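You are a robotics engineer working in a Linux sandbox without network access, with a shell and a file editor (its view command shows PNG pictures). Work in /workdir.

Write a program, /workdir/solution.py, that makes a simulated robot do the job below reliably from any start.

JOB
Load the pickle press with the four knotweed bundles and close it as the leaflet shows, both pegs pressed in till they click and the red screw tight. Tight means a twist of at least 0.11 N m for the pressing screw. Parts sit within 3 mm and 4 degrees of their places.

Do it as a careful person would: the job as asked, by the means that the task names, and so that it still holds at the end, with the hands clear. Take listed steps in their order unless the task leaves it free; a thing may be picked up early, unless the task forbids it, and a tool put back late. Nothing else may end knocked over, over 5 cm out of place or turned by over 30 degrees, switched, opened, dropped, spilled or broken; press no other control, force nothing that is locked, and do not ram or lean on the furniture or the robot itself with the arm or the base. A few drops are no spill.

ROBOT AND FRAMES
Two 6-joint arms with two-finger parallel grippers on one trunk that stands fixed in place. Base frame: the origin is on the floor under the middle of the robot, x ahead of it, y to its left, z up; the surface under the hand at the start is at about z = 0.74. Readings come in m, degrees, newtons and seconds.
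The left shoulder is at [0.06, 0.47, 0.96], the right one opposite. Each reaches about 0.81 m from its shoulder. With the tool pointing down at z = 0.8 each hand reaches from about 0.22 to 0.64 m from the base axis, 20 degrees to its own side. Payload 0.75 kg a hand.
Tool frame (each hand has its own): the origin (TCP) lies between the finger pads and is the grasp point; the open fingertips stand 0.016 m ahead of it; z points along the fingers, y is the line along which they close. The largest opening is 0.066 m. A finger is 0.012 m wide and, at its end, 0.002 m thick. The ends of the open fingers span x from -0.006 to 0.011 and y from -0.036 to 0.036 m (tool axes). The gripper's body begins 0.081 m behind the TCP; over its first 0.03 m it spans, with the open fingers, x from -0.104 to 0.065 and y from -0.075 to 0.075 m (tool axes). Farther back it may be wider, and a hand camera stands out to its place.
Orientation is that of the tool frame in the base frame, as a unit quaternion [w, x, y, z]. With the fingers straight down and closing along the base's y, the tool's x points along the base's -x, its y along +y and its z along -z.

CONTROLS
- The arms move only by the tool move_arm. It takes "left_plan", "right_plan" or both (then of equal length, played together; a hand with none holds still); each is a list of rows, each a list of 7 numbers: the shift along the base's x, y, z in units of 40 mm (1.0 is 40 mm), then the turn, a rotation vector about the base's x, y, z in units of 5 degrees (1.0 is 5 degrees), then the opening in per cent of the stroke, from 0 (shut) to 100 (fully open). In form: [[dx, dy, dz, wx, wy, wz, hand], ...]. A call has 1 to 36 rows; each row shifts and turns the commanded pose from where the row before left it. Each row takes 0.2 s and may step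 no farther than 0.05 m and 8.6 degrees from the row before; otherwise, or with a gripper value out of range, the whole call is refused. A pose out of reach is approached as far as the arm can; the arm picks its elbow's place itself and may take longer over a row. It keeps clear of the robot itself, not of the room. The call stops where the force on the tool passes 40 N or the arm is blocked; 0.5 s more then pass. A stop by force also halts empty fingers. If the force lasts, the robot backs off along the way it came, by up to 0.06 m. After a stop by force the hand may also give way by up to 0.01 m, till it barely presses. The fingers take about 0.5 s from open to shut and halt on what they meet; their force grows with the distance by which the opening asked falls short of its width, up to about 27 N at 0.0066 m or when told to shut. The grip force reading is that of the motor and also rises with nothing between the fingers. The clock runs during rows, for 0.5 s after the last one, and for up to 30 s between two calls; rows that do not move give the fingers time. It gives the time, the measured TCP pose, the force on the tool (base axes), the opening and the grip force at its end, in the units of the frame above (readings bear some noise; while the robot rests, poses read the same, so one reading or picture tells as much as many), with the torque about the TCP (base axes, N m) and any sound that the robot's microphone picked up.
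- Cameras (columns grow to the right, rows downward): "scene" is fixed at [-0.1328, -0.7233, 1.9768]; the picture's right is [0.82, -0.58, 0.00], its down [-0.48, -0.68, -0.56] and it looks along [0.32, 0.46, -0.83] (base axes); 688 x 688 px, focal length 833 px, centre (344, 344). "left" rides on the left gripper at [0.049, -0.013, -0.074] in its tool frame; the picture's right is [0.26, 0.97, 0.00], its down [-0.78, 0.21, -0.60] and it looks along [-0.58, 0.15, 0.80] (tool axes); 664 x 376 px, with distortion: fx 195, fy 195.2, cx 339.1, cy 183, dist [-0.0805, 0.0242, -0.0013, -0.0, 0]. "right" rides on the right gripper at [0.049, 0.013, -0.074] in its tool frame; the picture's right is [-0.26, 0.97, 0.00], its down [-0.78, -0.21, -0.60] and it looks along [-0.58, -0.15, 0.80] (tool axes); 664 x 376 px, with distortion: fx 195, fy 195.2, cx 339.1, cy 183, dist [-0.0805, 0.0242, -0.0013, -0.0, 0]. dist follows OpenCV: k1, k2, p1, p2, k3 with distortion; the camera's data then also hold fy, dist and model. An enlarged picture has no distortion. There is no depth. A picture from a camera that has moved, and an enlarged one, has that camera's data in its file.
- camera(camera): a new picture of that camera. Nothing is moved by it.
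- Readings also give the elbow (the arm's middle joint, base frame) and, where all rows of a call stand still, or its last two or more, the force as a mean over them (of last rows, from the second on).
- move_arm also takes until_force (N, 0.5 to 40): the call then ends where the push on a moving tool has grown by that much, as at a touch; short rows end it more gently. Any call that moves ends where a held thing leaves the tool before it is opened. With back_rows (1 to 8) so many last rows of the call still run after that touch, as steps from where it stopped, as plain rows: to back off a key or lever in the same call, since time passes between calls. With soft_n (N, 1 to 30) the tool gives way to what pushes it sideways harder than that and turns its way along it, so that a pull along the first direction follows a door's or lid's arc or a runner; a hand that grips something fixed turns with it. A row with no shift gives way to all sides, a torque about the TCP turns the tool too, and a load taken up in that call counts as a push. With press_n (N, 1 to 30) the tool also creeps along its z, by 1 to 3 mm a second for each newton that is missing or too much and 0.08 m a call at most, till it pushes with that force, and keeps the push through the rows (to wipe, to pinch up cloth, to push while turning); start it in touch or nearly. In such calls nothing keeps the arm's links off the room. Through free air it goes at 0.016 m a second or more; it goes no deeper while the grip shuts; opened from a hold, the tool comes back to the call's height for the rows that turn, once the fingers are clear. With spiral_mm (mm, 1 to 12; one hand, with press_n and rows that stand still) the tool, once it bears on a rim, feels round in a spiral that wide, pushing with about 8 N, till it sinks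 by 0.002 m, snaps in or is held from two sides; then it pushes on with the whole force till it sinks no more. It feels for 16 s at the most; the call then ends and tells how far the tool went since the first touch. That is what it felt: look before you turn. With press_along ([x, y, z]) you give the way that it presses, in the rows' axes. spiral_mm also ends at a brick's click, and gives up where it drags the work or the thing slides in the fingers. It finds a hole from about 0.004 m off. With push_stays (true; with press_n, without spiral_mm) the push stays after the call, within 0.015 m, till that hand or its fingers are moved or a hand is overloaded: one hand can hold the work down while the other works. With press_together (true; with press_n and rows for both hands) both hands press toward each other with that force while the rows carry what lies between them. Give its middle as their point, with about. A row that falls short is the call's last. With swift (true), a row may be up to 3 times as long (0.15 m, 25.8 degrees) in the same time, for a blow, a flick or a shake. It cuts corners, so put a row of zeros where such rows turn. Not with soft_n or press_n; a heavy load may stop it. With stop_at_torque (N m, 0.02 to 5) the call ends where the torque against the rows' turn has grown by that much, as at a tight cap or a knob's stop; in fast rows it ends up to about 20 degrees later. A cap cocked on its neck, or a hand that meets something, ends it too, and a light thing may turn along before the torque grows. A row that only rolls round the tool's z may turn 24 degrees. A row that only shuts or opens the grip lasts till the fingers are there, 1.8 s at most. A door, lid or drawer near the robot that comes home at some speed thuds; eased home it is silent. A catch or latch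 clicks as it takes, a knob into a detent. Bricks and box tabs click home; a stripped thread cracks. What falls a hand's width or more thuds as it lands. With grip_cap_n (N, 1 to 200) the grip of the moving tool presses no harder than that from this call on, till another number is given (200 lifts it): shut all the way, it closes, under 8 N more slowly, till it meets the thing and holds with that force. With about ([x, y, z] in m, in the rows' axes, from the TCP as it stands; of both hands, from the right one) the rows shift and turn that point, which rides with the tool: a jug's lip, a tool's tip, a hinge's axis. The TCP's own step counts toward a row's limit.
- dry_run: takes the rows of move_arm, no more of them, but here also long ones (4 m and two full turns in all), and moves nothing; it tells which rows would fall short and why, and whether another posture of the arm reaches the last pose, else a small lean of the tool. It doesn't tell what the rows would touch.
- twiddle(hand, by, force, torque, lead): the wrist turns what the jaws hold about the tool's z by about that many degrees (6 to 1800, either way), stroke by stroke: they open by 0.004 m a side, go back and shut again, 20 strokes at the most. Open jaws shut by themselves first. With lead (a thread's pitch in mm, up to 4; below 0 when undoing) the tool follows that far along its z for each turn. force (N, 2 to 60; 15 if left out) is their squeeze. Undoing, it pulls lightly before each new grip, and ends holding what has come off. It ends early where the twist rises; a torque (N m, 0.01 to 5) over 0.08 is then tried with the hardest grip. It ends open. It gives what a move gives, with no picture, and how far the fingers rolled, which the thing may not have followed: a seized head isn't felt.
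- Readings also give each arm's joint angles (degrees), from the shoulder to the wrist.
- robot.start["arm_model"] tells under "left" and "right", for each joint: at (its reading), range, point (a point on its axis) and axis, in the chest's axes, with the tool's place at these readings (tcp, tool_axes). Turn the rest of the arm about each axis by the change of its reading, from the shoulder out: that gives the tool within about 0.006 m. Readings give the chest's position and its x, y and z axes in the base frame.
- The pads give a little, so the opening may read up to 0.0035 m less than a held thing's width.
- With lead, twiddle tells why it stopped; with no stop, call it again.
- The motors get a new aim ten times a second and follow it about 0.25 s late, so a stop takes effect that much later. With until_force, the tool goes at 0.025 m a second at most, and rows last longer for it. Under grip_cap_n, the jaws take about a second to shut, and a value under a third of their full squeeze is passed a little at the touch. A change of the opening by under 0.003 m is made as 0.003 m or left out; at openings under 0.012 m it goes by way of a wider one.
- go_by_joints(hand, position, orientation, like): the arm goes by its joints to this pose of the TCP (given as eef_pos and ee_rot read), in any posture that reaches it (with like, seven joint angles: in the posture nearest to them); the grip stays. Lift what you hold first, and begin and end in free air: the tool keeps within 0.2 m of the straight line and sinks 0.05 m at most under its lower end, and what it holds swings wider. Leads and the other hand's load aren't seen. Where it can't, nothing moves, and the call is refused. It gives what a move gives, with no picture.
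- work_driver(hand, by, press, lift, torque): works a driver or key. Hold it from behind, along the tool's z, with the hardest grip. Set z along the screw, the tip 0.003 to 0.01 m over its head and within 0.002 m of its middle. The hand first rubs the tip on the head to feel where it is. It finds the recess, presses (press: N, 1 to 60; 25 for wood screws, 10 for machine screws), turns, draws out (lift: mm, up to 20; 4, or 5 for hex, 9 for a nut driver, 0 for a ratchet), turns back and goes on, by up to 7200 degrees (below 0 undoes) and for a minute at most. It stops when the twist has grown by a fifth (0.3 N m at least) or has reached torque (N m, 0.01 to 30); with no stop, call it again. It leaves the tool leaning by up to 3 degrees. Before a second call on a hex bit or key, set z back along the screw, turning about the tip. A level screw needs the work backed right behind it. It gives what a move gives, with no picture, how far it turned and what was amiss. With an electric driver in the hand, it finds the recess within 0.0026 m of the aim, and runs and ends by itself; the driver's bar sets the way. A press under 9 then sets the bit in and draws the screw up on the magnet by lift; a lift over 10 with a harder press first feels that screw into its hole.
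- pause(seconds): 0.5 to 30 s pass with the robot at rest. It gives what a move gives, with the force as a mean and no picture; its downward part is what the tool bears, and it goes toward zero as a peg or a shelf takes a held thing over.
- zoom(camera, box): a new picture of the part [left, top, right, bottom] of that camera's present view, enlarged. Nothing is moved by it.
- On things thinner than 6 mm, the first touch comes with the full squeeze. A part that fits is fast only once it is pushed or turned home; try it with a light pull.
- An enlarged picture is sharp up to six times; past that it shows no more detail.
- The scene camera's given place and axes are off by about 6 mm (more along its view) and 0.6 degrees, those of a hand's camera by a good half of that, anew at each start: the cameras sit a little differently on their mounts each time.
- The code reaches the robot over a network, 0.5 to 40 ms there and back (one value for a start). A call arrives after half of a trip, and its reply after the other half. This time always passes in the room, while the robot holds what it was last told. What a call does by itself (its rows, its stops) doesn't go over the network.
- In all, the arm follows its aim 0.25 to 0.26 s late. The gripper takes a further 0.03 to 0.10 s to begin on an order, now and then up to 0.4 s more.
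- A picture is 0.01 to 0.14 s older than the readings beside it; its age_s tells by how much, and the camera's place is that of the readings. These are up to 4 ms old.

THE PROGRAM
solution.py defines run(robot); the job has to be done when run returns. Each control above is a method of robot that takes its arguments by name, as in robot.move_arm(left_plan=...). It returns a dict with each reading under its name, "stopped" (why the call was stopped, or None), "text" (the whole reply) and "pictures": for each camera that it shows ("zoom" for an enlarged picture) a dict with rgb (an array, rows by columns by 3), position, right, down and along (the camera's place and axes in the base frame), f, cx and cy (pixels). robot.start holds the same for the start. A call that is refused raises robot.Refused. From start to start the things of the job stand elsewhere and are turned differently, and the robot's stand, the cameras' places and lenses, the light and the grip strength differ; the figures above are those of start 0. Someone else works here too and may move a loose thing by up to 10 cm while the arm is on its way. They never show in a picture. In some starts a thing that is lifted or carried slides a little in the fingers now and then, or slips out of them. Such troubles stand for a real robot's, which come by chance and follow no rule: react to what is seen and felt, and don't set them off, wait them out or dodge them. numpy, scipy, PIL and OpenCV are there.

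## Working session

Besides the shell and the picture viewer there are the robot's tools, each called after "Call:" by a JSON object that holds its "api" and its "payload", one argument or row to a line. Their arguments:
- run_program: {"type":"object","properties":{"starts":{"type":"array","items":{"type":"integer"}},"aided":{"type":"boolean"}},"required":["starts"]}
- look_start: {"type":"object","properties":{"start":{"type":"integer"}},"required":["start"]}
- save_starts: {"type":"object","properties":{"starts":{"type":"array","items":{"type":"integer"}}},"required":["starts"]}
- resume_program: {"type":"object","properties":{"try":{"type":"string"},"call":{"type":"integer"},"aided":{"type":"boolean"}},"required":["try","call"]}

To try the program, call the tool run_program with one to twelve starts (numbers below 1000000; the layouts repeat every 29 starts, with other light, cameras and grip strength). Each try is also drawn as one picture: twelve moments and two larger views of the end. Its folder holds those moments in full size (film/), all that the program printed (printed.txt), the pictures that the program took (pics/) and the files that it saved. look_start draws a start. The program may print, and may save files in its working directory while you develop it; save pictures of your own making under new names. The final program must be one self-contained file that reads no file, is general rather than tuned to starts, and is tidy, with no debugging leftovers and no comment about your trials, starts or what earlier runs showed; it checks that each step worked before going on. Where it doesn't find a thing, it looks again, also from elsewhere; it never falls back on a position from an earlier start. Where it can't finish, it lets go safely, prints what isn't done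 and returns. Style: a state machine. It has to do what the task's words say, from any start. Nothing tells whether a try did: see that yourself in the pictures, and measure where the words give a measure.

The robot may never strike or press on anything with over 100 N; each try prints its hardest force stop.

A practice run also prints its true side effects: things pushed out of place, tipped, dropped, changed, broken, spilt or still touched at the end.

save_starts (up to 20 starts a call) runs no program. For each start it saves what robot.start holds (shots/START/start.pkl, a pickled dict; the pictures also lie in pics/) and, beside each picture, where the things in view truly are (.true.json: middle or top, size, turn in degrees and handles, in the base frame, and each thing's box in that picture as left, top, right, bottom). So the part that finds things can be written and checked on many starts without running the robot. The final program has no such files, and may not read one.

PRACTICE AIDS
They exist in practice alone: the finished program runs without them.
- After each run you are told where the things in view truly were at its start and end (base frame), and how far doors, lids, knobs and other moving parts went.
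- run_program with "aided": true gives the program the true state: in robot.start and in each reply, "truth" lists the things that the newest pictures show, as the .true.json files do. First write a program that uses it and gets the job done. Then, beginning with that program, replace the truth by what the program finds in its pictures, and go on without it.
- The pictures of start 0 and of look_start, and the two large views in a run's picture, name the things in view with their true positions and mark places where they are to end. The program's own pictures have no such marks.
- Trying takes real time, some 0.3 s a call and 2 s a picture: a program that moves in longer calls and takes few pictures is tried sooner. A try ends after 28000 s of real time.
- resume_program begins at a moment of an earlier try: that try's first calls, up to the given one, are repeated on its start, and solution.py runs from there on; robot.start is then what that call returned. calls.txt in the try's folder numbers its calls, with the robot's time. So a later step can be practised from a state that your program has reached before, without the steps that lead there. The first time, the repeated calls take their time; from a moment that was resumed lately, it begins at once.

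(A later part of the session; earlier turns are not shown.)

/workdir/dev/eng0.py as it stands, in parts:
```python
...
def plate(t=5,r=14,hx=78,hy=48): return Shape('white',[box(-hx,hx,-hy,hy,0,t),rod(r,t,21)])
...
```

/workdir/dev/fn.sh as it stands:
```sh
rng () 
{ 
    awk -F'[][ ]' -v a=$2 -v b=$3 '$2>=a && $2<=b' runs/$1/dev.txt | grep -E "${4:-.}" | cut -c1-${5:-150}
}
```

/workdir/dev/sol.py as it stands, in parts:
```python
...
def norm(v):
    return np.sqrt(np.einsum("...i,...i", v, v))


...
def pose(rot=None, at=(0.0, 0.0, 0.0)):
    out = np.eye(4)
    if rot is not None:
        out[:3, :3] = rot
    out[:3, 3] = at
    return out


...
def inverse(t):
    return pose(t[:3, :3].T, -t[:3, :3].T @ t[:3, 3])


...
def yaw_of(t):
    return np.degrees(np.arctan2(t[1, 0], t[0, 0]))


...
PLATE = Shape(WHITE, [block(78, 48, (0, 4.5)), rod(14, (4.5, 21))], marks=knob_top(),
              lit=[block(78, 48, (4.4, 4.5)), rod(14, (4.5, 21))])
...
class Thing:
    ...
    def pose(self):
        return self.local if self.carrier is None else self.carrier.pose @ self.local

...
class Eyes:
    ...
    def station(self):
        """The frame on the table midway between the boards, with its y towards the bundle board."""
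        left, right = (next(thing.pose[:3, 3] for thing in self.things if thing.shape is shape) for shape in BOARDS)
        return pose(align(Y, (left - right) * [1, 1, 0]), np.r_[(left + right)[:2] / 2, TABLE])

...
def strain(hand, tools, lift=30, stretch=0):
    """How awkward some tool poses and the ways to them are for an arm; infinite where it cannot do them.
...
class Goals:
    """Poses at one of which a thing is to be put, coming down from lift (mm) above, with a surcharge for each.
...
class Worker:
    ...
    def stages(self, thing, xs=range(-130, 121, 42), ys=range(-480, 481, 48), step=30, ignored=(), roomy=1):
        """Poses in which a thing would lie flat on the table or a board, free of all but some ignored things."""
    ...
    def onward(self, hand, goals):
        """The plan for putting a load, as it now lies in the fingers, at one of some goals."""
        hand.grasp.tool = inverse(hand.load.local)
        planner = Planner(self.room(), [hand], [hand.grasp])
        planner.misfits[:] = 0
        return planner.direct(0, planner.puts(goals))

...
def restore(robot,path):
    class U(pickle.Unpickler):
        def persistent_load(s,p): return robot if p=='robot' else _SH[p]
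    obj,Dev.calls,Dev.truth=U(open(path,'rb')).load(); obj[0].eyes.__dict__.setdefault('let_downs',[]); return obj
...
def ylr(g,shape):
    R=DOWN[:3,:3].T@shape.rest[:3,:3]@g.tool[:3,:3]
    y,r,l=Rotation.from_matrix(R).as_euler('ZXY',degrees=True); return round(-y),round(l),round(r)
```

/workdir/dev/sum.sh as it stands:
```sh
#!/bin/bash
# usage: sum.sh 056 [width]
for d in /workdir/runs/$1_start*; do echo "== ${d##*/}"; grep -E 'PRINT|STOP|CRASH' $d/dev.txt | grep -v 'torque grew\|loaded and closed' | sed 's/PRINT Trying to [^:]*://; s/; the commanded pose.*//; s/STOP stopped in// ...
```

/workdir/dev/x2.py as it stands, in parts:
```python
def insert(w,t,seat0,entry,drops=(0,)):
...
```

```bash
cd /workdir; dev/sum.sh 088 2>&1 | cut -c1-200 | head -80
```

```text
== 088_start162
[204 262]  the bundle does not sit in its place
[260 336]  the bundle does not come to its place
[383 473]  the bundle is not where it was
[505 654]  the bundle does not sit in its place
[602 806]  INJECTED
[680 922]  row 2 (right hand): it sank and bears again, or is held from two sides
G(-0.9 -1.1 4 y0 t0) B(60.1 0.1 22 y0 t0) B(-60.0 -1.1 22 y1 t0) B(23.0 0.2 22 y1 t0) B(-24.0 -0.3 22 y1 t57) 
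== 088_start166
[108 138]  the tub is not where it was
[288 373]  the bundle does not sit in its place
[424 531]  the bundle does not sit in its place
[606 808]  INJECTED
G(-1.0 -1.0 4 y0 t0) B(59.0 1.0 22 y-1 t0) B(-61.0 -1.1 22 y-1 t0) B(23.0 0.4 22 y0 t0) B(-24.0 0.6 22 y0 t0) 
== 088_start169
[208 293]  the bundle does not sit in its place
G(0.0 0.0 4 y0 t0) B(-24.1 -1.2 22 y0 t0) B(60.1 0.9 22 y0 t0) B(22.1 1.2 22 y0 t0) B(-61.1 -0.9 22 y0 t0) 
== 088_start172
[191 237]  the bundle does not sit in its place
[251 306]  the bundle does not sit in its place
[326 398]  the bundle does not sit in its place
[474 611]  INJECTED
[487 620]  there is no place to put the plate down
[488 627]  there is no place to put the plate down
[488 627]  there is no place to put the plate down
[488 627]  there is no place to put the plate down
[488 627]  there is no place to put the plate down
[488 627]  there is no place to put the plate down
[488 627]  there is no place to put the plate down
[488 627]  there is no place to put the plate down
[488 627]  there is no place to put the plate down
[508 667] PRINT Not done: lay the four bundles on the grid; put the plate on the bundles; put the lid on; pres
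G(0.1 -1.0 4 y0 t0) B(62.1 0.3 22 y1 t0) B(-60.1 -1.2 22 y1 t0) B(22.0 0.5 22 y1 t0) B(-23.1 0.4 22 y2 t0) 
== 088_start173
[339 424]  the bundle does not sit in its place
[450 576]  the bundle does not sit in its place
[803 1027]  the plate caught on the tub
[816 1039]  there is no place to put the plate down
[817 1045]  there is no place to put the plate down
[817 1045]  there is no place to put the plate down
[817 1045]  there is no place to put the plate down
[817 1045]  there is no place to put the plate down
[817 1045]  there is no place to put the plate down
[817 1045]  there is no place to put the plate down
[817 1045]  there is no place to put the plate down
[817 1045]  there is no place to put the plate down
[829 1071] PRINT Not done: lay the four bundles on the grid; put the plate on the bundles; put the lid on; pre
G(-2.0 -1.0 4 y0 t0) B(60.0 0.0 22 y0 t0) B(-60.0 -0.0 22 y1 t0) B(22.0 1.4 22 y0 t0) B(-24.0 -0.4 22 y1 t0) 
== 088_start174
[210 284]  the bundle does not sit in its place
[276 370]  the bundle does not sit in its place
[339 446]  the bundle does not sit in its place
[357 472]  the bundle is not where it was
[409 545]  the bundle does not sit in its place
[557 754]  INJECTED
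G(2.1 -1.9 4 y0 t0) B(-59.1 -0.1 22 y0 t0) B(59.1 0.1 22 y2 t0) B(23.0 0.2 22 y0 t0) B(-23.1 1.8 22 y1 t0) 
== 088_start176
[262 274]  the bundle is not where it was
[338 374]  the bundle does not sit in its place
[360 419]  row 5 (left hand): the held thing left the tool
[361 419]  the bundle slipped out of the fingers
[391 468]  no hand can straighten the bundle
[423 519]  the tub is not where it was
[732 921]  INJECTED
[1036 1344]  the tub is not to be seen
G(-2.0 -0.2 4 y1 t0) B(59.3 -0.8 22 y1 t180) B(-62.3 0.6 22 y0 t0) B(-24.1 -0.1 22 y0 t0) B(22.0 0.9 22 y0 t0) 
== 088_start178
[191 260]  the bundle does not sit in its place
[468 632]  INJECTED
[825 1156]  the screw stuck in its hole
G(0.0 0.0 4 y0 t0) B(-24.1 -0.7 22 y0 t0) B(60.1 -0.1 22 y2 t0) B(-60.1 -0.9 22 y-1 t0) B(23.0 -0.2 22 y0 t0) 
== 088_start180
[431 560]  INJECTED
[444 571]  there is no place to put the plate down
[445 577]  there is no place to put the plate down
[445 577]  there is no place to put the plate down
[445 577]  there is no place to put the plate down
[445 577]  there is no place to put the plate down
[445 577]  there is no place to put the plate down
[445 577]  there is no place to put the plate down
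```

```bash
cd /workdir; . dev/fn.sh; rng 088_start172 420 487 'REVIEW|travel|UNSEEN|STATE|TOOK' 170; echo; rng 088_start173 750 816 'REVIEW|travel|UNSEEN|STATE|TOOK|line|settle|SIGHT' 170;  echo; rng 088_start180 370 444 'REVIEW|travel|UNSEEN|STATE|TOOK' 170; ls runs/088_start1{72,73,80}/ck_BUNDLES* | tail -40 | tr '\n' ' '
```

```text
[426 540] travel left [0.34 0.1  0.83] q [ -53.   52.   86.   -5.   49. -134.] bias [10.5  0.5  2.8 -3.7  1.5  3.3]
[430 540] REVIEW True bundle [-23.    0.1  21.6] yaw 0.8 tilt 0.0 TRUE [-23.1   0.4  22. ] yaw 2 tilt 0
[430 540] STATE BUNDLES t 856 cpu 160
[430 540] STATE PLATE t 856 cpu 160
[431 549] travel right [ 0.1  -0.23  1.  ] q [ 83. 102. 113.  -0.  79.   3.] bias [ 7.5  6.1  2.4 -2.1 -2.3  3. ]
[432 555] travel left [0.32 0.13 1.  ] q [-56.  71.  82.   4.  73.  -0.] bias [ 9.8  0.3  2.8 -3.8  1.7  3.2]
[435 555] REVIEW True bundle [-23.1   0.2  21.7] yaw 1.3 tilt 0.1 TRUE [-23.1   0.4  22. ] yaw 2 tilt 0
[437 555] REVIEW True bundle [62.  -0.2 21.7] yaw 0.4 tilt 0.2 TRUE [62.1  0.3 22. ] yaw 1 tilt 0
[439 555] REVIEW True bundle [-60.   -0.1  21.7] yaw 0.9 tilt 0.0 TRUE [-60.1  -1.2  22. ] yaw 1 tilt 0
[441 555] REVIEW True bundle [22.5  0.9 21.7] yaw 1.2 tilt 0.4 TRUE [22.   0.5 22. ] yaw 1 tilt 0
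[442 562] travel left [0.1  0.24 1.  ] q [-83. 102. 113.  -0.  79.  -3.] bias [ 6.  -0.9  0.7 -3.9  2.7  2.9]
[444 570] travel right [ 0.38 -0.16  0.86] q [ 34.  61. 101.  39.  41.  98.] bias [ 7.5  6.1  2.4 -2.1 -2.3  2.9]
[446 572] travel right [ 0.38 -0.11  0.81] q [ 40.  50.  93.  41.  36. 100.] bias [ 1.2  4.7  1.4 -1.5 -2.3  2.7]
[456 584] TOOK plate right yaw lean roll -90 27 0 cost 2.0
[457 588] travel left [0.31 0.15 0.93] q [-55.  81. 115.   8.  25.  -4.] bias [ 5.2 -0.8  0.6 -3.9  2.6  2.7]
[459 591] travel right [0.36 0.07 0.87] q [ 56.  34.  52.  21.  51. 140.] bias [-0.7  4.8  0.8 -1.1 -2.6  2.7]
[477 616] travel right [ 0.34 -0.09  0.87] q [ 45.  59.  95.  32.  40. 119.] bias [ 4.3  7.5  1.6 -1.2 -2.3  3.3]
[477 616] STATE PLATE t 925 cpu 175
[478 620] travel left [0.34 0.1  0.92] q [-56.  60.  82.   4.  61.  -0.] bias [ 7.3  3.6  1.8 -3.3  1.8  3.5]
[481 620] REVIEW True bundle [-23.    0.5  21.7] yaw 1.3 tilt 0.1 TRUE [-23.1   0.4  22. ] yaw 2 tilt 0
[483 620] REVIEW False bundle [62.4  0.  21.7] yaw 0.6 tilt 0.1 TRUE [62.1  0.3 22. ] yaw 1 tilt 0
[485 620] REVIEW True bundle [-60.    0.1  21.7] yaw 0.8 tilt 0.0 TRUE [-60.1  -1.2  22. ] yaw 1 tilt 0
[487 620] REVIEW True bundle [22.4  1.  21.7] yaw 1.0 tilt 0.2 TRUE [22.   0.5 22. ] yaw 1 tilt 0
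[487 620] STATE BUNDLES t 944 cpu 180

[751 954] REVIEW True bundle [-59.9   1.   21.7] yaw 0.7 tilt 0.1 TRUE [-60.   1.  22.] yaw 1 tilt 0
[753 954] REVIEW False bundle [-25.7  -0.6  21.8] yaw 0.3 tilt 0.0 TRUE [-24.   -0.4  22. ] yaw 1 tilt 0
[755 954] REVIEW True bundle [59.6  0.2 21.7] yaw 0.2 tilt 0.1 TRUE [60.  0. 22.] yaw 0 tilt 0
[755 954] STATE BUNDLES t 1374 cpu 351
[756 962] travel left [0.35 0.12 0.9 ] q [-45.  68. 105. -30.  28.  59.] bias [ 7.7 -0.7  2.2 -2.9  3.5  4.7]
[760 962] REVIEW True bundle [-24.   -0.7  21.7] yaw 0.9 tilt 0.2 TRUE [-24.   -0.4  22. ] yaw 1 tilt 0
[760 962] STATE BUNDLES t 1382 cpu 354
[760 962] STATE PLATE t 1382 cpu 354
[761 970] travel left [0.36 0.06 0.92] q [-56.  54.  72.   5.  63.   1.] bias [ 8.5 -1.4  2.4 -3.   3.7  4.8]
[764 970] REVIEW True bundle [21.4  1.5 21.7] yaw -0.4 tilt 0.1 TRUE [22.   1.4 22. ] yaw 0 tilt 0
[766 970] REVIEW True bundle [-60.    0.8  21.7] yaw 0.9 tilt 0.2 TRUE [-60.   1.  22.] yaw 1 tilt 0
[768 970] REVIEW True bundle [-25.2  -0.3  21.7] yaw 0.3 tilt 0.2 TRUE [-24.   -0.4  22. ] yaw 1 tilt 0
[770 970] REVIEW True bundle [59.7  0.1 21.7] yaw 0.2 tilt 0.1 TRUE [60.  0. 22.] yaw 0 tilt 0
[771 977] travel left [0.1  0.24 1.  ] q [-83. 102. 113.   0.  79.  -3.] bias [ 8.1 -1.5  2.3 -3.1  3.7  4.8]
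[773 984] travel right [ 0.48 -0.41  0.85] q [ 19.  63. 104. -36.  41. -87.] bias [ 3.8  1.4 -1.8 -0.   1.4 -2. ]
[775 985] travel right [ 0.51 -0.45  0.8 ] q [ 12.  52.  99. -38.  36. -90.] bias [ 4.  -1.8 -4.   0.9 -0.5 -2.4]
[776 987] settle right lag [0.9 0.9 1.7] trim [0. 0. 0. 0. 0. 0.]
[778 990] settle right lag [-0.1  0.5  1.3] trim [0. 0. 0. 0. 0. 0.]
[779 991] line right [ 519.7 -457.7  766.7] lag [ 0.5 -0.1  2.6] F [-4.1, -0.7, 2.6] w 46.1
[780 993] line right [ 521.6 -459.8  761.3] lag [ 1.  -0.4  0.8] F [-5.2, 0.1, 3.9] w 46.1
[783 996] line right [ 522.7 -461.2  782.7] lag [0.7 0.8 4. ] F [2.0, 0.1, -4.9] w 26.9
[784 996] TOOK plate right yaw lean roll 90 27 0 cost 2.8
[785 1000] travel left [0.42 0.14 0.91] q [-27.  50.  78. -44.  68. 111.] bias [ 8.1 -2.1  2.1 -3.1  3.7  4.8]
[787 1007] travel right [0.37 0.04 0.86] q [  67.   29.   41.  -23.   70. -112.] bias [ 3.3 -1.8 -4.4  0.8 -0.9 -2.3]
[789 1011] settle right lag [-0.8  1.3  1.2] trim [ 0.1  0.  -0.4 -0.   0.2 -0. ]
[794 1011] SIGHT plate [-3.8 -5.  85.9] yaw 2.8 tilt 3.5 TRUE [-2.9 -5.1 86.5] yaw 3 tilt 4
[795 1017] settle right lag [ 0.2 -0.6 -0.3] trim [ 0.1  0.  -0.4 -0.   0.2 -0. ]
[799 1017] SIGHT plate [ 0.   0.  77.3] yaw 0.2 tilt 0.0 TRUE [ 0.   0.  77.5] yaw 0 tilt 0
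[801 1024] settle right lag [-0.1  0.2 -0.2] trim [ 0.   0.2 -0.5  0.1  0.1 -0.2]
[802 1025] line right [367.2  42.8 824.2] lag [-0.9 -1.2 -3. ] F [-0.3, 0.0, 1.2] w 26.9
[803 1027] line right [366.9  43.2 835.2] lag [ 0.3 -0.4  4. ] F [1.0, 2.0, -4.0] w 26.9
[804 1028] line right [367.4  44.3 843.5] lag [-0.5 -1.1  1.7] F [0.5, 0.9, -4.1] w 26.9
[805 1030] line right [367.7  44.7 864.3] lag [-0.3 -0.4  4.2] F [1.5, 3.5, -3.4] w 26.9
[806 1032] travel right [ 0.36 -0.12  0.87] q [  59.   57.   91.  -32.   48. -102.] bias [ 4.4 -2.3 -2.7  0.3  0.4 -1. ]
[806 1032] STATE PLATE t 1428 cpu 370
[807 1039] travel left [0.35 0.08 0.96] q [-55.  58.  73.   2.  67.   1.] bias [ 5.1 -1.2  2.8 -1.7  1.8  3.3]
[810 1039] REVIEW True bundle [21.2  1.6 21.7] yaw -0.3 tilt 0.1 TRUE [22.   1.4 22. ] yaw 0 tilt 0
[812 1039] REVIEW True bundle [-59.9   0.8  21.7] yaw 0.8 tilt 0.1 TRUE [-60.   1.  22.] yaw 1 tilt 0
[814 1039] REVIEW False bundle [-26.   -0.3  21.7] yaw -0.7 tilt 0.3 TRUE [-24.   -0.4  22. ] yaw 1 tilt 0
[816 1039] REVIEW True bundle [59.6  0.2 21.7] yaw 0.2 tilt 0.1 TRUE [60.  0. 22.] yaw 0 tilt 0
[816 1039] STATE BUNDLES t 1441 cpu 375

[375 488] travel left [0.42 0.09 0.83] q [ -45.   39.   64.   -7.   62. -108.] bias [ 1.  -2.   2.8 -3.1  2.1  3.2]
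[379 488] REVIEW True bundle [-23.2   0.4  21.7] yaw 0.6 tilt 0.1 TRUE [-22.5  -0.1  22. ] yaw 1 tilt 0
[379 488] STATE BUNDLES t 669 cpu 123
[379 488] STATE PLATE t 669 cpu 123
[380 499] travel left [0.09 0.24 1.  ] q [-82. 102. 113.   0.  79.  -2.] bias [ 1.  -2.   2.8 -3.1  2.1  3.1]
[381 502] travel right [0.35 0.01 0.94] q [60. 50. 63. -2. 56. -2.] bias [ 5.2 -2.6  3.3  1.6  1.4 -3.2]
[384 502] REVIEW True bundle [-23.5   0.3  21.7] yaw 0.6 tilt 0.1 TRUE [-22.5  -0.1  22. ] yaw 1 tilt 0
[386 502] REVIEW True bundle [60.4  1.  21.7] yaw 2.5 tilt 0.1 TRUE [60.7  0.8 22. ] yaw 3 tilt 0
[388 502] REVIEW True bundle [23.   0.3 21.6] yaw 0.4 tilt 0.1 TRUE [23.4  0.4 22. ] yaw 1 tilt 0
[390 502] REVIEW True bundle [-61.6   0.6  21.7] yaw 0.3 tilt 0.1 TRUE [-61.1   0.1  22. ] yaw 1 tilt 0
[392 510] travel right [ 0.44 -0.16  0.84] q [ 31.  51.  89.  32.  41. -81.] bias [ 0.6 -0.3  1.   1.8  2.2 -2.8]
[394 512] travel right [ 0.44 -0.15  0.81] q [ 31.  46.  86.  34.  41. -82.] bias [-2.9  0.4  2.5  1.4  0.8 -3.4]
[405 526] TOOK plate right yaw lean roll -90 -27 0 cost 2.6
[406 530] travel left [0.34 0.22 0.99] q [-33.  88. 111. -25.  45.  55.] bias [ 0.7 -1.6  2.9 -3.1  2.1  3.1]
[408 534] travel right [0.39 0.07 0.87] q [ 57.  31.  46.   6.  50. -18.] bias [-2.3  0.2  1.4  1.6  0.8 -3.5]
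[434 566] travel right [ 0.38 -0.09  0.88] q [ 47.  55.  87.  14.  36. -35.] bias [-0.4 -1.8  1.4  1.7  1.1 -3.1]
[434 566] STATE PLATE t 753 cpu 136
[435 571] travel left [0.35 0.13 1.  ] q [-52.  67.  76.   3.  73.  -0.] bias [ 5.8  0.8  5.2 -3.2  1.5  2.4]
[438 571] REVIEW True bundle [-23.3  -0.2  21.7] yaw 1.0 tilt 0.1 TRUE [-22.5  -0.1  22. ] yaw 1 tilt 0
[440 571] REVIEW False bundle [60.7  0.6 21.7] yaw 2.8 tilt 0.0 TRUE [60.7  0.8 22. ] yaw 3 tilt 0
[442 571] REVIEW True bundle [22.9 -0.3 21.7] yaw 0.7 tilt 0.2 TRUE [23.4  0.4 22. ] yaw 1 tilt 0
[444 571] REVIEW True bundle [-61.9   0.5  21.7] yaw 0.3 tilt 0.1 TRUE [-61.1   0.1  22. ] yaw 1 tilt 0
[444 571] STATE BUNDLES t 779 cpu 142
runs/088_start172/ck_BUNDLES_378.pkl runs/088_start172/ck_BUNDLES_430.pkl runs/088_start172/ck_BUNDLES_487.pkl runs/088_start172/ck_BUNDLES_488.pkl runs/088_start173/ck_BUNDLES_274.pkl runs/088_start173/ck_BUNDLES_340.pkl runs/088_start173/ck_BUNDLES_388.pkl runs/088_start173/ck_BUNDLES_450.pkl runs/088_start173/ck_BUNDLES_510.pkl runs/088_start173/ck_BUNDLES_560.pkl runs/088_start173/ck_BUNDLES_609.pkl runs/088_start173/ck_BUNDLES_620.pkl runs/088_start173/ck_BUNDLES_625.pkl runs/088_start173/ck_BUNDLES_635.pkl runs/088_start173/ck_BUNDLES_640.pkl runs/088_start173/ck_BUNDLES_650.pkl runs/088_start173/ck_BUNDLES_655.pkl runs/088_start173/ck_BUNDLES_665.pkl runs/088_start173/ck_BUNDLES_670.pkl runs/088_start173/ck_BUNDLES_680.pkl runs/088_start173/ck_BUNDLES_685.pkl runs/088_start173/ck_BUNDLES_695.pkl runs/088_start173/ck_BUNDLES_700.pkl runs/088_start173/ck_BUNDLES_710.pkl runs/088_start173/ck_BUNDLES_715.pkl runs/088_start173/ck_BUNDLES_725.pkl runs/088_start173/ck_BUNDLES_730.pkl runs/088_start173/ck_BUNDLES_740.pkl runs/088_start173/ck_BUNDLES_745.pkl runs/088_start173/ck_BUNDLES_755.pkl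 runs/088_start173/ck_BUNDLES_760.pkl runs/088_start173/ck_BUNDLES_816.pkl runs/088_start173/ck_BUNDLES_817.pkl runs/088_start180/ck_BUNDLES_135.pkl runs/088_start180/ck_BUNDLES_217.pkl runs/088_start180/ck_BUNDLES_279.pkl runs/088_start180/ck_BUNDLES_324.pkl runs/088_start180/ck_BUNDLES_379.pkl runs/088_start180/ck_BUNDLES_444.pkl runs/088_start180/ck_BUNDLES_445.pkl 
```

```bash
cd /workdir; cat > dev/u16.py <<'E'
import sys; sys.path.insert(0,'/workdir/dev')
from sol import *
P=builtins.print
for ck in ('172/ck_BUNDLES_488','173/ck_BUNDLES_817','180/ck_BUNDLES_445'):
    job=restore(None,'runs/088_start%s.pkl'%ck)[0]
    hand=job.plate.carrier; P(ck,hand.name, ylr(hand.grasp,PLATE), hand.pose[:3,3])
    for t in job.things:
        if t.carrier is None: P('  ',t.name, (inverse(job.station())@t.pose)[:2,3].round(3)*1000, t.pose[:2,3].round(3), round(yaw_of(inverse(job.station())@t.pose)))
    for roomy in (1,.5,.25,.1):
      for pitch,step in ((48,30),(24,30),(16,15)):
        st=job.stages(job.plate,range(-130,121,pitch*7//8),range(-480,481,pitch),step,roomy=roomy)
        plan=job.onward(hand,Goals(st,surcharges=8*norm(st[:,:2,3]-job.station()[:2,3])))
        s=strain(hand,st@hand.grasp.tool,32)
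        P(roomy,pitch,len(st),'reach',np.isfinite(s).sum(),'cost %.1f'%plan.cost,st[plan.choice][:2,3])
    st=job.stages(job.plate,range(-130,121,21),range(-480,481,24),roomy=.5)
    P(np.unique(st[:,:2,3].round(2),axis=0).tolist())
E
python3 dev/u16.py; grep -n "PRESS_BOARD\|BUNDLE_BOARD\|^PLATE\|^NEXT_TABLE\|^ROBOT_BODY" -A3 src/b_shapes.py | head -70
```

```text
172/ck_BUNDLES_488 right (-90, 28, 0) [ 0.34 -0.09  0.87]
   leaflet [191.  66.] [0.59 0.15] -87
   press board [  -0. -282.] [ 0.38 -0.19] -84
   bundle board [  0. 282.] [0.41 0.38] 94
   tub [-41. -18.] [0.36 0.08] 2
   lid [   2. -298.] [ 0.38 -0.2 ] 5
   screw [ -22. -518.] [ 0.34 -0.42] 122
   bundle [ 22. -16.] [0.42 0.08] -178
   peg [ 124. -509.] [ 0.49 -0.42] -111
   peg [ 294. -224.] [ 0.68 -0.14] 148
1 48 28 reach 0 cost inf [0.37 0.39]
1 24 84 reach 0 cost inf [0.36 0.58]
1 16 274 reach 0 cost inf [0.35 0.58]
0.5 48 28 reach 0 cost inf [0.37 0.39]
0.5 24 84 reach 0 cost inf [0.36 0.58]
0.5 16 274 reach 0 cost inf [0.35 0.58]
0.25 48 32 reach 0 cost inf [0.37 0.39]
0.25 24 92 reach 0 cost inf [0.36 0.58]
0.25 16 288 reach 0 cost inf [0.35 0.58]
0.1 48 32 reach 0 cost inf [0.37 0.39]
0.1 24 94 reach 0 cost inf [0.36 0.58]
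0.1 16 296 reach 0 cost inf [0.35 0.58]
[[0.36, 0.58], [0.37, 0.39], [0.37, 0.41], [0.38, 0.58], [0.39, 0.36], [0.39, 0.38], [0.39, 0.41], [0.4, 0.58], [0.41, 0.34], [0.41, 0.36], [0.41, 0.38], [0.41, 0.41], [0.41, 0.43], [0.42, 0.58], [0.43, 0.33], [0.43, 0.36], [0.43, 0.38], [0.43, 0.41], [0.44, 0.57], [0.45, 0.36], [0.45, 0.38], [0.45, 0.41], [0.46, 0.57], [0.48, 0.57], [0.51, 0.57], [0.53, 0.57]]
173/ck_BUNDLES_817 right (90, 27, 0) [ 0.36 -0.12  0.87]
   leaflet [172. -27.] [0.64 0.01] -95
   press board [   0. -288.] [ 0.47 -0.24] 91
   bundle board [  0. 288.] [0.47 0.33] 91
   tub [-95.  -2.] [0.37 0.04] 91
   lid [   0. -299.] [ 0.47 -0.26] 1
   screw [-134. -517.] [ 0.33 -0.47] 51
   bundle [-94. -29.] [0.38 0.02] 90
   peg [ 155. -349.] [ 0.62 -0.31] -120
   peg [ 94. -48.] [ 0.56 -0.01] -169
1 48 30 reach 0 cost inf [0.43 0.33]
1 24 106 reach 0 cost inf [0.41 0.52]
1 16 330 reach 0 cost inf [0.4  0.52]
0.5 48 34 reach 0 cost inf [0.43 0.33]
0.5 24 122 reach 0 cost inf [0.41 0.52]
0.5 16 424 reach 0 cost inf [0.4  0.52]
0.25 48 42 reach 0 cost inf [0.43 0.33]
0.25 24 150 reach 0 cost inf [0.41 0.52]
0.25 16 496 reach 0 cost inf [0.4  0.52]
0.1 48 46 reach 0 cost inf [0.43 0.33]
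0.1 24 158 reach 0 cost inf [0.41 0.52]
0.1 16 574 reach 1 cost inf [0.4  0.52]
[[0.41, 0.52], [0.43, 0.31], [0.43, 0.33], [0.43, 0.36], [0.43, 0.52], [0.45, 0.31], [0.45, 0.33], [0.45, 0.36], [0.45, 0.52], [0.47, 0.28], [0.47, 0.31], [0.47, 0.33], [0.47, 0.35], [0.47, 0.38], [0.47, 0.52], [0.49, 0.09], [0.49, 0.11], [0.49, 0.28], [0.49, 0.31], [0.49, 0.33], [0.49, 0.35], [0.49, 0.38], [0.5, 0.52], [0.51, 0.09], [0.51, 0.11], [0.51, 0.31], [0.51, 0.33], [0.51, 0.35], [0.52, 0.52], [0.53, 0.07], [0.53, 0.09], [0.53, 0.11], [0.53, 0.14], [0.54, 0.52], [0.55, 0.07], [0.55, 0.09], [0.55, 0.11], [0.55, 0.14], [0.56, 0.52], [0.57, 0.11], [0.58, 0.52]]
180/ck_BUNDLES_445 right (-91, -27, 0) [ 0.39 -0.09  0.87]
   leaflet [183.  20.] [0.63 0.06] -91
   press board [   0. -281.] [ 0.43 -0.23] -91
   bundle board [ -0. 281.] [0.46 0.33] 92
   tub [-52.  31.] [0.4  0.08] 162
   lid [  -0. -297.] [ 0.43 -0.25] 179
   screw [-109. -440.] [ 0.32 -0.39] 53
   bundle [-110.   49.] [0.34 0.1 ] 164
   peg [  34. -419.] [ 0.46 -0.37] -112
   peg [ -33. -519.] [ 0.39 -0.47] -61
1 48 28 reach 0 cost inf [0.41 0.34]
1 24 92 reach 0 cost inf [0.4  0.53]
1 16 284 reach 0 cost inf [0.39 0.53]
0.5 48 28 reach 0 cost inf [0.41 0.34]
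0.5 24 92 reach 0 cost inf [0.4  0.53]
0.5 16 286 reach 0 cost inf [0.39 0.53]
0.25 48 28 reach 0 cost inf [0.41 0.34]
0.25 24 92 reach 0 cost inf [0.4  0.53]
0.25 16 300 reach 0 cost inf [0.39 0.53]
0.1 48 30 reach 2 cost 2.5 [ 0.44 -0.14]
0.1 24 96 reach 3 cost 2.5 [ 0.46 -0.15]
0.1 16 322 reach 6 cost 2.5 [ 0.46 -0.15]
[[0.4, 0.53], [0.41, 0.31], [0.41, 0.34], [0.41, 0.36], [0.42, 0.53], [0.43, 0.31], [0.43, 0.34], [0.43, 0.36], [0.44, 0.53], [0.45, 0.29], [0.45, 0.31], [0.45, 0.34], [0.46, 0.36], [0.46, 0.38], [0.46, 0.53], [0.47, 0.29], [0.47, 0.31], [0.48, 0.33], [0.48, 0.36], [0.48, 0.38], [0.48, 0.53], [0.5, 0.31], [0.5, 0.33], [0.5, 0.36], [0.5, 0.53], [0.52, 0.52], [0.55, 0.52], [0.57, 0.52]]
136:PLATE = Shape(WHITE, [block(78, 48, (0, 4.5)), rod(14, (4.5, 21))], marks=knob_top(),
137-              lit=[block(78, 48, (4.4, 4.5)), rod(14, (4.5, 21))])
138-LID = Shape(GREEN, [block(84, 54, (5.5, 10)), block(108, 16, (5.5, 10)), rod(19, (10, 26))],
139-            [ring(5.1, 10, x) for x in (-LUG, LUG)] + [ring(8.2, 26)])
--
151:BUNDLE_BOARD = Shape(WOOD, [block(125, 110, (0, 8))], grain=0.8, fair=0.8)
152-SOCKETS = ((-82, 9.5, 4.8, 23), (-26, 9.5, 4.8, 23), (57, 14, 8.3, 28))
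153:PRESS_BOARD = Shape(WOOD, [block(160, 115, (0, 8))], [ring(bore, top, 123, y) for y, _, bore, top in SOCKETS],
154-                    period=360, unseen=[rod(radius, (8, top), 123, y) for y, radius, _, top in SOCKETS],
155-                    grain=0.8, fair=0.8)
156:BOARDS = (BUNDLE_BOARD, PRESS_BOARD)
157-LEAFLET = Shape(WHITE, [block(210, (0, 303), (-2, 0))], rest=spin(X, 61), period=360,
158-                unseen=[block(200, (0, 290), (-170, 0))], grain=1.5, fair=0.8)
159:ROBOT_BODY = Shape(WHITE, [block((-400, 178), 650, (700, 820))]
160-                   + [block((-40, 160), (y - 100, y + 100), (820, 1030)) for y in (-470, 470)])
161-LIMB = Shape(-WHITE, [block((-40, 340), 42, 42)])
162:NEXT_TABLE = Shape(WHITE, [block((-200, 500), (-1200, -645), (0, 280))])
163-
164-
165-def fingers(width, backs=(0, 64), margin=0.0):
```

```bash
cd /workdir; . dev/fn.sh; rng 088_start173 745 760 'measure|refit|REVIEW|travel' 170; ls runs/088_start173/v | awk -F_ '$1>=752 && $1<=760'; python3 dev/mont.py 2 1 runs/088_start173/v/0753_left_bundle.jpg runs/088_start173/v/0760_left_bundle.jpg; sed -n 120,150p src/b_shapes.py
```

```text
[745 946]  measure left bundle span 5/7 match 0.91 mk 0.90 shown 0.85 surp 0.9 [-0.2  0.6  0.2  0.3 -1.1 -0.1] err [ 5.2 -2.   0.3] yaw 2.7
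[745 946] REVIEW True bundle [-24.   -0.7  21.7] yaw 1.3 tilt 0.3 TRUE [-24.   -0.4  22. ] yaw 1 tilt 0
[746 954] travel left [0.35 0.08 0.96] q [-56.  59.  73.   4.  67.   1.] bias [ 7.7 -0.8  2.3 -2.9  3.5  4.7]
[747 954]  measure left tub span 23/10 match 1.00 mk 1.00 shown 0.93 surp 0.2 [-0.  -0.   0.2  0.2  0.2  0.5] err [ 3.5 -2.9  0.2] yaw 2.4
[748 954]  measure left tub span 4/2 match 1.00 mk 1.00 shown 0.94 surp 0.1 [ 0.   0.  -0.1 -0.   0.  -0. ] err [ 3.5 -2.9 -0.1] yaw 2.3
[749 954]  measure left bundle span 5/5 match 0.94 mk 0.94 shown 0.88 surp 0.5 [ 0.9 -0.8 -3.3  0.8 -0.6  0.3] err [ 4.2 -4.  -4. ] yaw 2.3
[749 954] REVIEW True bundle [21.2  1.6 21.7] yaw -0.3 tilt 0.1 TRUE [22.   1.4 22. ] yaw 0 tilt 0
[750 954]  measure left tub span 4/2 match 1.00 mk 1.00 shown 0.94 surp 0.1 [-0.  -0.  -0.1 -0.   0.   0. ] err [ 3.5 -2.9 -0.1] yaw 2.3
[751 954]  measure left bundle span 5/6 match 0.93 mk 0.88 shown 0.93 surp 0.3 [ 0.1 -0.3 -0.7 -0.7  0.1 -0.2] err [ 6.9 -2.8 -0.1] yaw 1.8
[751 954] REVIEW True bundle [-59.9   1.   21.7] yaw 0.7 tilt 0.1 TRUE [-60.   1.  22.] yaw 1 tilt 0
[752 954]  measure left tub span 4/2 match 1.00 mk 1.00 shown 0.94 surp 0.1 [-0.  -0.1 -0.  -0.   0.  -0. ] err [ 3.5 -2.9 -0.1] yaw 2.3
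[753 954]  measure left bundle span 5/6 match 0.69 mk 0.75 shown 0.89 surp 1.6 [-1.9  0.4  6.4 -1.2  0.4 -1.6] err [ 3.6 -2.   6.3] yaw 1.0
[753 954]   refit bundle match 0.69 surp 1.6 [-1.9  0.4  6.3 -1.2  0.4 -1.6] err [ 3.6 -2.1  6.3] yaw 1.0
[753 954] REVIEW False bundle [-25.7  -0.6  21.8] yaw 0.3 tilt 0.0 TRUE [-24.   -0.4  22. ] yaw 1 tilt 0
[754 954]  measure left tub span 4/2 match 1.00 mk 1.00 shown 0.94 surp 0.2 [ 0.   0.1 -0.1 -0.   0.   0.1] err [ 3.5 -2.9 -0.2] yaw 2.3
[755 954]  measure left bundle span 5/5 match 0.85 mk 0.69 shown 0.93 surp 0.7 [ 1.4 -0.3 -5.1  0.5 -1.5  0.2] err [ 3.2 -3.4 -6.5] yaw 2.6
[755 954] REVIEW True bundle [59.6  0.2 21.7] yaw 0.2 tilt 0.1 TRUE [60.  0. 22.] yaw 0 tilt 0
[756 962] travel left [0.35 0.12 0.9 ] q [-45.  68. 105. -30.  28.  59.] bias [ 7.7 -0.7  2.2 -2.9  3.5  4.7]
[757 962]  measure left tub span 25/10 match 0.97 mk 1.00 shown 0.92 surp 0.2 [-0.7  0.2 -0.1 -0.1 -0.  -0.6] err [ 2.7 -2.7 -0.1] yaw 1.7
[758 962]  measure left bundle span 13/9 match 0.89 mk 0.90 shown 0.85 surp 0.9 [-0.4  2.4  0.1  1.7 -1.2  1. ] err [ 4.9 -2.   0.1] yaw 2.6
[759 962]  measure left tub span 4/2 match 0.96 mk 1.00 shown 0.92 surp 0.1 [-0.   0.   0.1 -0.  -0.  -0. ] err [ 3.2 -3.8  0.2] yaw 1.9
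[760 962]  measure left bundle span 5/7 match 0.91 mk 0.90 shown 0.85 surp 0.8 [-0.1  0.6  0.1  0.3 -1.2  0.5] err [ 5.1 -3.1  0.3] yaw 2.6
[760 962] REVIEW True bundle [-24.   -0.7  21.7] yaw 0.9 tilt 0.2 TRUE [-24.   -0.4  22. ] yaw 1 tilt 0
0752_left_tub.jpg
0753_left_bundle.jpg
0754_left_tub.jpg
0755_left_bundle.jpg
0757_left_tub.jpg
0758_left_bundle.jpg
0759_left_tub.jpg
0760_left_bundle.jpg
            spots = [(side * X, (1.7 * side, along)) for side in (-1, 1) for along in (-5, 5)]
            spots += [(side * Y, (0, half * side)) for side in (-1, 1)]
            marks += [(np.r_[x + dx, y + dy, 4] * MM, np.cross(out, UP), unit(out + 0.45 * UP))
                      for out, (dx, dy) in spots if abs(abs(x) - 41.5) > 6]
    return np.array(marks)


def knob_top():
    return np.array([(point, unit(np.cross(UP, point)), UP) for point in ring(14, 21, corners=20)])


TUB = Shape(WHITE, tub_walls((61, 66)) + lugs((52.5, 66)), [ring(4.75, 66, x) for x in (-LUG, LUG)],
            unseen=tub_walls((0, 61)) + [block(84, 54, (0, 4))], lit=tub_walls((65.9, 66)) + lugs((65.9, 66)))
GRID = Shape(WHITE, [block(78, 48, (0, 4)), block(6, 20, (4, 26))], marks=slots(),
             unseen=[block((40, 43), 45, (4, 12)), block((-43, -40), 45, (4, 12))],
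             lit=[block(78, 48, (3.9, 4)), block(6, 20, (4, 26))])
PLATE = Shape(WHITE, [block(78, 48, (0, 4.5)), rod(14, (4.5, 21))], marks=knob_top(),
              lit=[block(78, 48, (4.4, 4.5)), rod(14, (4.5, 21))])
LID = Shape(GREEN, [block(84, 54, (5.5, 10)), block(108, 16, (5.5, 10)), rod(19, (10, 26))],
            [ring(5.1, 10, x) for x in (-LUG, LUG)] + [ring(8.2, 26)])
LID_SEAT = shift(z=60.5)
LIDDED_TUB = Shape(GREEN, [apply(LID_SEAT, piece) for piece in LID.solids],
                   [apply(LID_SEAT, hole) for hole in LID.holes], unseen=[block(84, 54, (0, 66))] + lugs((52.5, 66)))
BUNDLE = Shape([STALK, GREEN, 0.4 * WHITE], stalks(), marks=ties(), ink=GREEN, rest=shift(z=13.66),
               grain=0.55, fair=0.75, ragged=0.045)
PEG = Shape([WHITE, GREEN, -0.4 * WHITE],
            [bevelled_rod(10.05, (-7.5, 7.5), 0.6), bevelled_rod(4.45, (-23.3, -6), 1.1)],
            rest=shift(z=10) @ spin(X, 90), period=360, grain=0.25, fair=0.75, glance=[3 * WHITE, -1.5 * WHITE])
SCREW = Shape(RED, [bevelled_rod(12.8, (-9, 9), 0.6), rounded((28, 7, 7.9), 3.8) + 0.6 * MM * UP,
                    bevelled_rod(7.2, (-39.6, -7), 1.3)],
              rest=shift(z=13) @ spin(X, 90), period=360, grain=0.4, fair=0.8)
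```

View /workdir/dev/m.png

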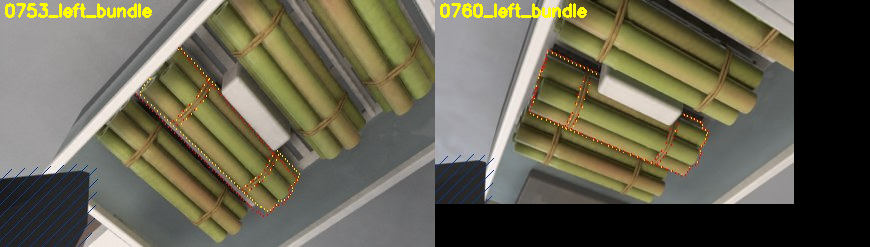

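```bash
cd /workdir; sed -n 108,267p src/c_vision.py; sed -n 150,232p src/e_map.py
```

```text
            for other in hulls:
                if other is not corners:
                    polygon = self.pixels(other)
                    keep &= (cross2(np.roll(polygon, -1, 0) - polygon, outside[:, None] - polygon) < 0).any(1)
            parts.append(np.column_stack([seen, normals, np.zeros(len(seen))])[keep])
        for hole in shape.holes:
            seen = apply(relative, hole)
            if relative[:3, 2] @ unit(seen.mean(0)) < -0.3 and seen[:, 2].min() > self.NEAR:
                seen, normals = self._walk(self.hull(seen), spacing / 2, stride / 2)
                parts.append(np.column_stack([seen, -normals, np.ones(len(seen))]))
        seen, ways, facing = np.moveaxis(shape.marks @ relative[:3, :3].T, 1, 0)
        seen = seen + relative[:3, 3]
        normals = unit(self.pixels(seen + MM * ways) - self.pixels(seen))[:, ::-1] * [-1, 1]
        turned_to = ((facing * unit(seen)).sum(1) < -0.3) & (seen[:, 2] > self.NEAR)
        rows = np.vstack(parts + [np.column_stack([seen, normals, np.ones(len(seen))])[turned_to]])
        if not whole and len(rows):
            rows = rows[self.inside(self.pixels(rows[:, :3]), 4)]
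            x, y = np.round(self.pixels(rows[:, :3])).astype(int).T
            rows = rows[self.hidden[y, x] == 0]
            rows = rows[~self.blocked(apply(self.camera, rows[:, :3]))]
        return rows[:, :3], rows[:, 3:5], rows[:, 5] > 0

    def edges(self, shape, seen, normals, inner, reach):
        """Offset along each normal of the likeliest step down in a shape's tones, and that step's strength."""
        steps = np.arange(-int(reach) - 3, int(reach) + 4, dtype=np.float32)
        line = self.pixels(seen)[:, None] + steps[None, :, None] * normals[:, None]
        sideways = np.column_stack([-normals[:, 1], normals[:, 0]])[:, None]
        profile = 0
        for side in (-1, 1, 0):
            grid = (line + side * sideways).astype(np.float32)
            profile = profile + cv2.remap(self.log, grid, None, cv2.INTER_LINEAR, borderMode=cv2.BORDER_REPLICATE) / 3
        change = profile[:, :-2] - profile[:, 2:]
        fall = np.where(inner[:, None], change @ shape.ink, (change @ shape.tones.T).max(-1))
        before, here, after, steps = fall[:, :-2], fall[:, 1:-1], fall[:, 2:], steps[2:-2]
        peak = (here >= before) & (here > after)
        peak &= cv2.remap(self.hidden, grid, None, cv2.INTER_NEAREST)[:, 2:-2] == 0
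        merit = peak * np.sqrt(np.clip(here, 0, 0.3)) * np.exp(-0.5 * (steps / (0.8 * reach + 1)) ** 2)
        best = (np.arange(len(seen)), merit.argmax(1))
        bend = np.minimum(before - 2 * here + after, -1e-9)[best]
        offsets = steps[best[1]] + np.clip(0.5 * (before - after)[best] / bend, -0.5, 0.5)
        return offsets, np.where(merit[best] > 0, here[best], 0)

    def gradients(self, seen, normals, pivot):
        """How far each outline point moves along its normal for a twist of the thing about pivot."""
        depth = seen[:, 2:]
        push = self.focal / depth * np.column_stack([normals, -(normals * seen[:, :2]).sum(1) / depth[:, 0]])
        push = push @ self.camera[:3, :3].T
        return np.column_stack([push, np.cross(apply(self.camera, seen) - pivot, push)])


class Fit:
    """A thing's outline laid on the edges in a view, starting from a guess near its expected pose.

    twist: from the expected pose to the one found; covariance: of that twist
    match: share of the visible outline that lies on edges; shown: share of the outline that is visible
    marked: the match of its holes and marks alone
    """

    REACHES = (12, 8, 5, 3, 2, 2)
    FAINT = 0.03
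    INDEPENDENT_POINTS = 40

    def __init__(self, view, shape, expected, prior, guess=None):
        self.view, self.twist = view, np.zeros(6) if guess is None else twist_to(expected, guess)
        self.covariance, self.surprise = prior, 0.0
        self.match = self.marked = self.shown = 0.0
        self.pose = nudged(expected, self.twist)
        stiffness = np.linalg.inv(prior)
        for reach in self.REACHES:
            seen, normals, inner = view.outline(shape, self.pose)
            if len(seen) < 8:
                return
            slopes = view.gradients(seen, normals, self.pose[:3, 3])
            offsets, strengths = view.edges(shape, seen, normals, inner, reach)
            trust = np.clip(strengths / 0.12, 0, 1) * (strengths > self.FAINT)
            trust *= min(0.5, self.INDEPENDENT_POINTS / len(offsets))
            step = np.zeros(6)
            for scale in reach / np.array([1, 2, 3, 4, 4]):
                weights = trust / (1 + ((offsets - slopes @ step) / max(scale, 1.0)) ** 2) ** 2
                information = slopes.T @ (slopes * weights[:, None]) + stiffness
                step = np.linalg.solve(information, slopes.T @ (weights * offsets) - stiffness @ self.twist)
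            self.pose = nudged(self.pose, step)
            self.twist = twist_to(expected, self.pose)
        self.covariance = np.linalg.inv(information)
        hits = (strengths > self.FAINT) & (abs(offsets - slopes @ step) < 1.5)
        self.match, self.marked = hits.mean(), hits[inner].sum() / max(inner.sum(), 8)
        self.shown = len(offsets) / max(len(view.outline(shape, self.pose, whole=True)[0]), 1)
        self.surprise = np.sqrt(self.twist @ stiffness @ self.twist)

    def merit(self):
        mistaken = any(norm(self.pose[:3, 3] - twin) < 16 * MM for twin in self.view.twins)
        return self.match - 0.01 * self.surprise - 0.8 * max(0.25 - self.shown, 0) - mistaken

    @classmethod
    def best(cls, view, shape, expected, prior, guesses=(None,)):
        return max((cls(view, guise, expected, prior, guess) for guise in shape.guises for guess in guesses),
                   key=cls.merit)


class Sweep:
    """Scores a shape's outline against a view's edges at every place of a lattice on a plane."""

    DIRECTIONS = 24
    UNSEEN = 0.2

    def __init__(self, view, shape, step, distance):
        self.view, self.shape, self.step = view, shape, step
        self.scale = min(1.0, 1.5 * distance / (step * view.focal))
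        size = np.maximum(np.round(view.size * self.scale).astype(int), 8)
        self.scale = size / view.size
        colours = cv2.GaussianBlur(cv2.resize(view.log, size, interpolation=cv2.INTER_AREA), (0, 0), 0.8)
        slopes = []
        for tone in np.float32(shape.glance):
            dx, dy = cv2.Sobel(colours @ tone, -1, 1, 0) / 4, cv2.Sobel(colours @ tone, -1, 0, 1) / 4
            slopes.append((dx, dy) / (np.hypot(dx, dy) + 0.04))
        hidden = cv2.resize(view.hidden * 255, size, interpolation=cv2.INTER_AREA) > 0
        self.answers = []
        for angle in np.arange(self.DIRECTIONS) * 2 * np.pi / self.DIRECTIONS:
            cos, sin = np.float32([np.cos(angle), np.sin(angle)])
            answer = np.max([np.maximum(-cos * dx - sin * dy, 0) for dx, dy in slopes], axis=0) ** 3
            answer[hidden] = self.UNSEEN
            self.answers.append(answer)

    def scores(self, at, axes, cells, points):
        """Mean answer for the pose shifted by -cells..cells steps along each of two axes."""
        view, size = self.view, 2 * cells + 1
        extent = np.ptp(view.project(apply(at, self.shape.points)), axis=0).sum()
        seen, normals, inner = view.outline(self.shape, at, np.clip(extent / points, 1, 50), whole=True)
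        seen, normals = seen[~inner], normals[~inner]
        total = np.zeros((size, size), np.float32)
        if len(seen) == 0:
            return total
        pick = np.linspace(0, len(seen) - 1, min(points, len(seen))).astype(int)
        centre = (view.centre + 0.5) * self.scale - 0.5
        lens = np.array([[view.focal * self.scale[0], 0, centre[0]],
                         [0, view.focal * self.scale[1], centre[1]], [0, 0, 1]])
        strides = lens @ view.camera[:3, :3].T @ np.transpose(axes) * self.step
        corners = seen[pick] @ lens.T - cells * strides.sum(1)
        kinds = np.round(np.arctan2(normals[pick, 1], normals[pick, 0]) / (2 * np.pi) * self.DIRECTIONS).astype(int)
        for corner, kind in zip(corners, kinds % self.DIRECTIONS):
            total += cv2.warpPerspective(self.answers[kind], np.column_stack([strides, corner]), (size, size),
                                         flags=cv2.INTER_LINEAR | cv2.WARP_INVERSE_MAP, borderValue=self.UNSEEN)
        return total / len(pick)

    def peaks(self, poses, axes, span, count=1, points=48, clutter=0.0):
        """The best (score, pose) at separate places within span of any of the poses.

        So much of the mean score round about as clutter tells is taken off.
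        """
        cells = int(np.ceil(span / self.step))
        scores = np.array([self.scores(at, axes, cells, points) for at in poses])
        best, found = scores.max(0), []
        if clutter:
            best -= clutter * cv2.GaussianBlur(best, (0, 0), 0.7 * self.shape.radius / self.step)
        for _ in range(count):
            row, column = np.unravel_index(best.argmax(), best.shape)
            offset = (np.array([column, row]) - cells) * self.step @ np.array(axes)
            found.append((best[row, column], moved(poses[scores[:, row, column].argmax()], offset)))
            cv2.circle(best, (int(column), int(row)), int(np.ceil(0.015 / self.step)), 0, -1)
        return found
            view = self.view(self.box_around(apply(self.pose, block(20, 500 * width + 20, (-14, 24)))))
            view.camera = self.mount
            heights = [shift(z=z) for z in range(-9, 10)]
            guess = Sweep(view, tips, 0.7 * MM, 0.1).peaks(heights, (X, Y), 10 * MM, points=90)[0][1]
            guess = guess if opening == Arm.OPEN else tool
            view.hide(fingers(width, (29, 64), 1.5), guess)
            fit = Fit(view, tips, tool, doubt, guess)
            tool, doubt, worst = fit.pose, fit.covariance, min(worst, fit.match)
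        self.mount = inverse(tool) @ self.mount
        return worst > 0.65


class Map:
    """Keeps the things' poses and the cameras' errors in step with one another (a Kalman filter).

    Each has six numbers in the state: the twist by which its local pose may be off, in its carrier's axes.
    """

    def __init__(self, cameras, things):
        self.slots = {item: slice(6 * i, 6 * i + 6) for i, item in enumerate([*cameras, *things])}
        self.covariance = np.zeros((6 * len(self.slots),) * 2)
        for camera in cameras:
            self.loosen(camera, spread(6, 3.5) if isinstance(camera, Hand) else spread(9, 0.7))

    @staticmethod
    def _axes(carrier):
        return np.eye(6) if carrier is None else np.kron(np.eye(2), carrier.pose[:3, :3])

    def loosen(self, item, covariance):
        axes = self._axes(item.carrier)
        self.covariance[self.slots[item], self.slots[item]] += axes.T @ covariance @ axes

    def _riding(self, item, point):
        """How the state moves a frame at point that is fixed to item."""
        rows = np.zeros((6, len(self.covariance)))
        while item is not None:
            lever = np.eye(6)
            lever[:3, 3:] = np.cross(np.eye(3), point - item.pose[:3, 3]).T
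            rows[:, self.slots[item]] = lever @ self._axes(item.carrier)
            item = item.carrier
        return rows

    def enter(self, thing, at, covariance, beside=None, carrier=None):
        """Put a thing on the map, loose or with a carrier; beside names what its pose was reckoned from."""
        slot = self.slots[thing]
        rows = self._axes(carrier).T @ (self._riding(beside, at[:3, 3]) - self._riding(carrier, at[:3, 3]))
        shared = rows @ self.covariance
        own = shared @ rows.T
        self.covariance[slot], self.covariance[:, slot] = shared, shared.T
        self.covariance[slot, slot] = own
        thing.carrier, thing.local = carrier, at if carrier is None else inverse(carrier.pose) @ at
        self.loosen(thing, covariance)

    @staticmethod
    def forget(thing):
        thing.last_seen, thing.carrier, thing.local = thing.pose, None, None

    def height_doubt(self, camera):
        """What a camera's error adds to the covariance of a guess that a thing lies flat at some height."""
        self.loosen(camera, camera.drift())
        own = self.covariance[self.slots[camera], self.slots[camera]]
        return np.diag(np.diag(own) * [0, 0, 2, 1, 1, 0])

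    def doubt(self, camera, thing):
        """Covariance of a thing's pose as seen from a camera, and the rows that give it."""
        for item in (camera, thing.root):
            if isinstance(item, Hand):
                self.loosen(item, item.drift())
        point = thing.pose[:3, 3]
        rows = self._riding(thing, point) - self._riding(camera, point)
        ray = point - (camera.pose @ camera.mount)[:3, 3]
        ragged = thing.shape.ragged
        flaws = spread(0.15 + 1.0 * norm(ray), 0.3 + ragged * np.array([45, 45, 5]), pose(align(UP, ray)))
        flaws[:3, :3] += np.outer(ray, ray) * (0.003 + 0.4 * MM / thing.shape.radius + ragged) ** 2
        return rows @ self.covariance @ rows.T + flaws, rows

    def absorb(self, fit, prior, rows):
        gain = self.covariance @ rows.T @ np.linalg.inv(prior)
        self._correct(gain @ fit.twist, gain @ (prior - fit.covariance) @ gain.T)

    def touch(self, thing, height):
        """Take in that a thing was felt to be at a height."""
        shared = self.covariance @ self._riding(thing, thing.pose[:3, 3])[2]
```

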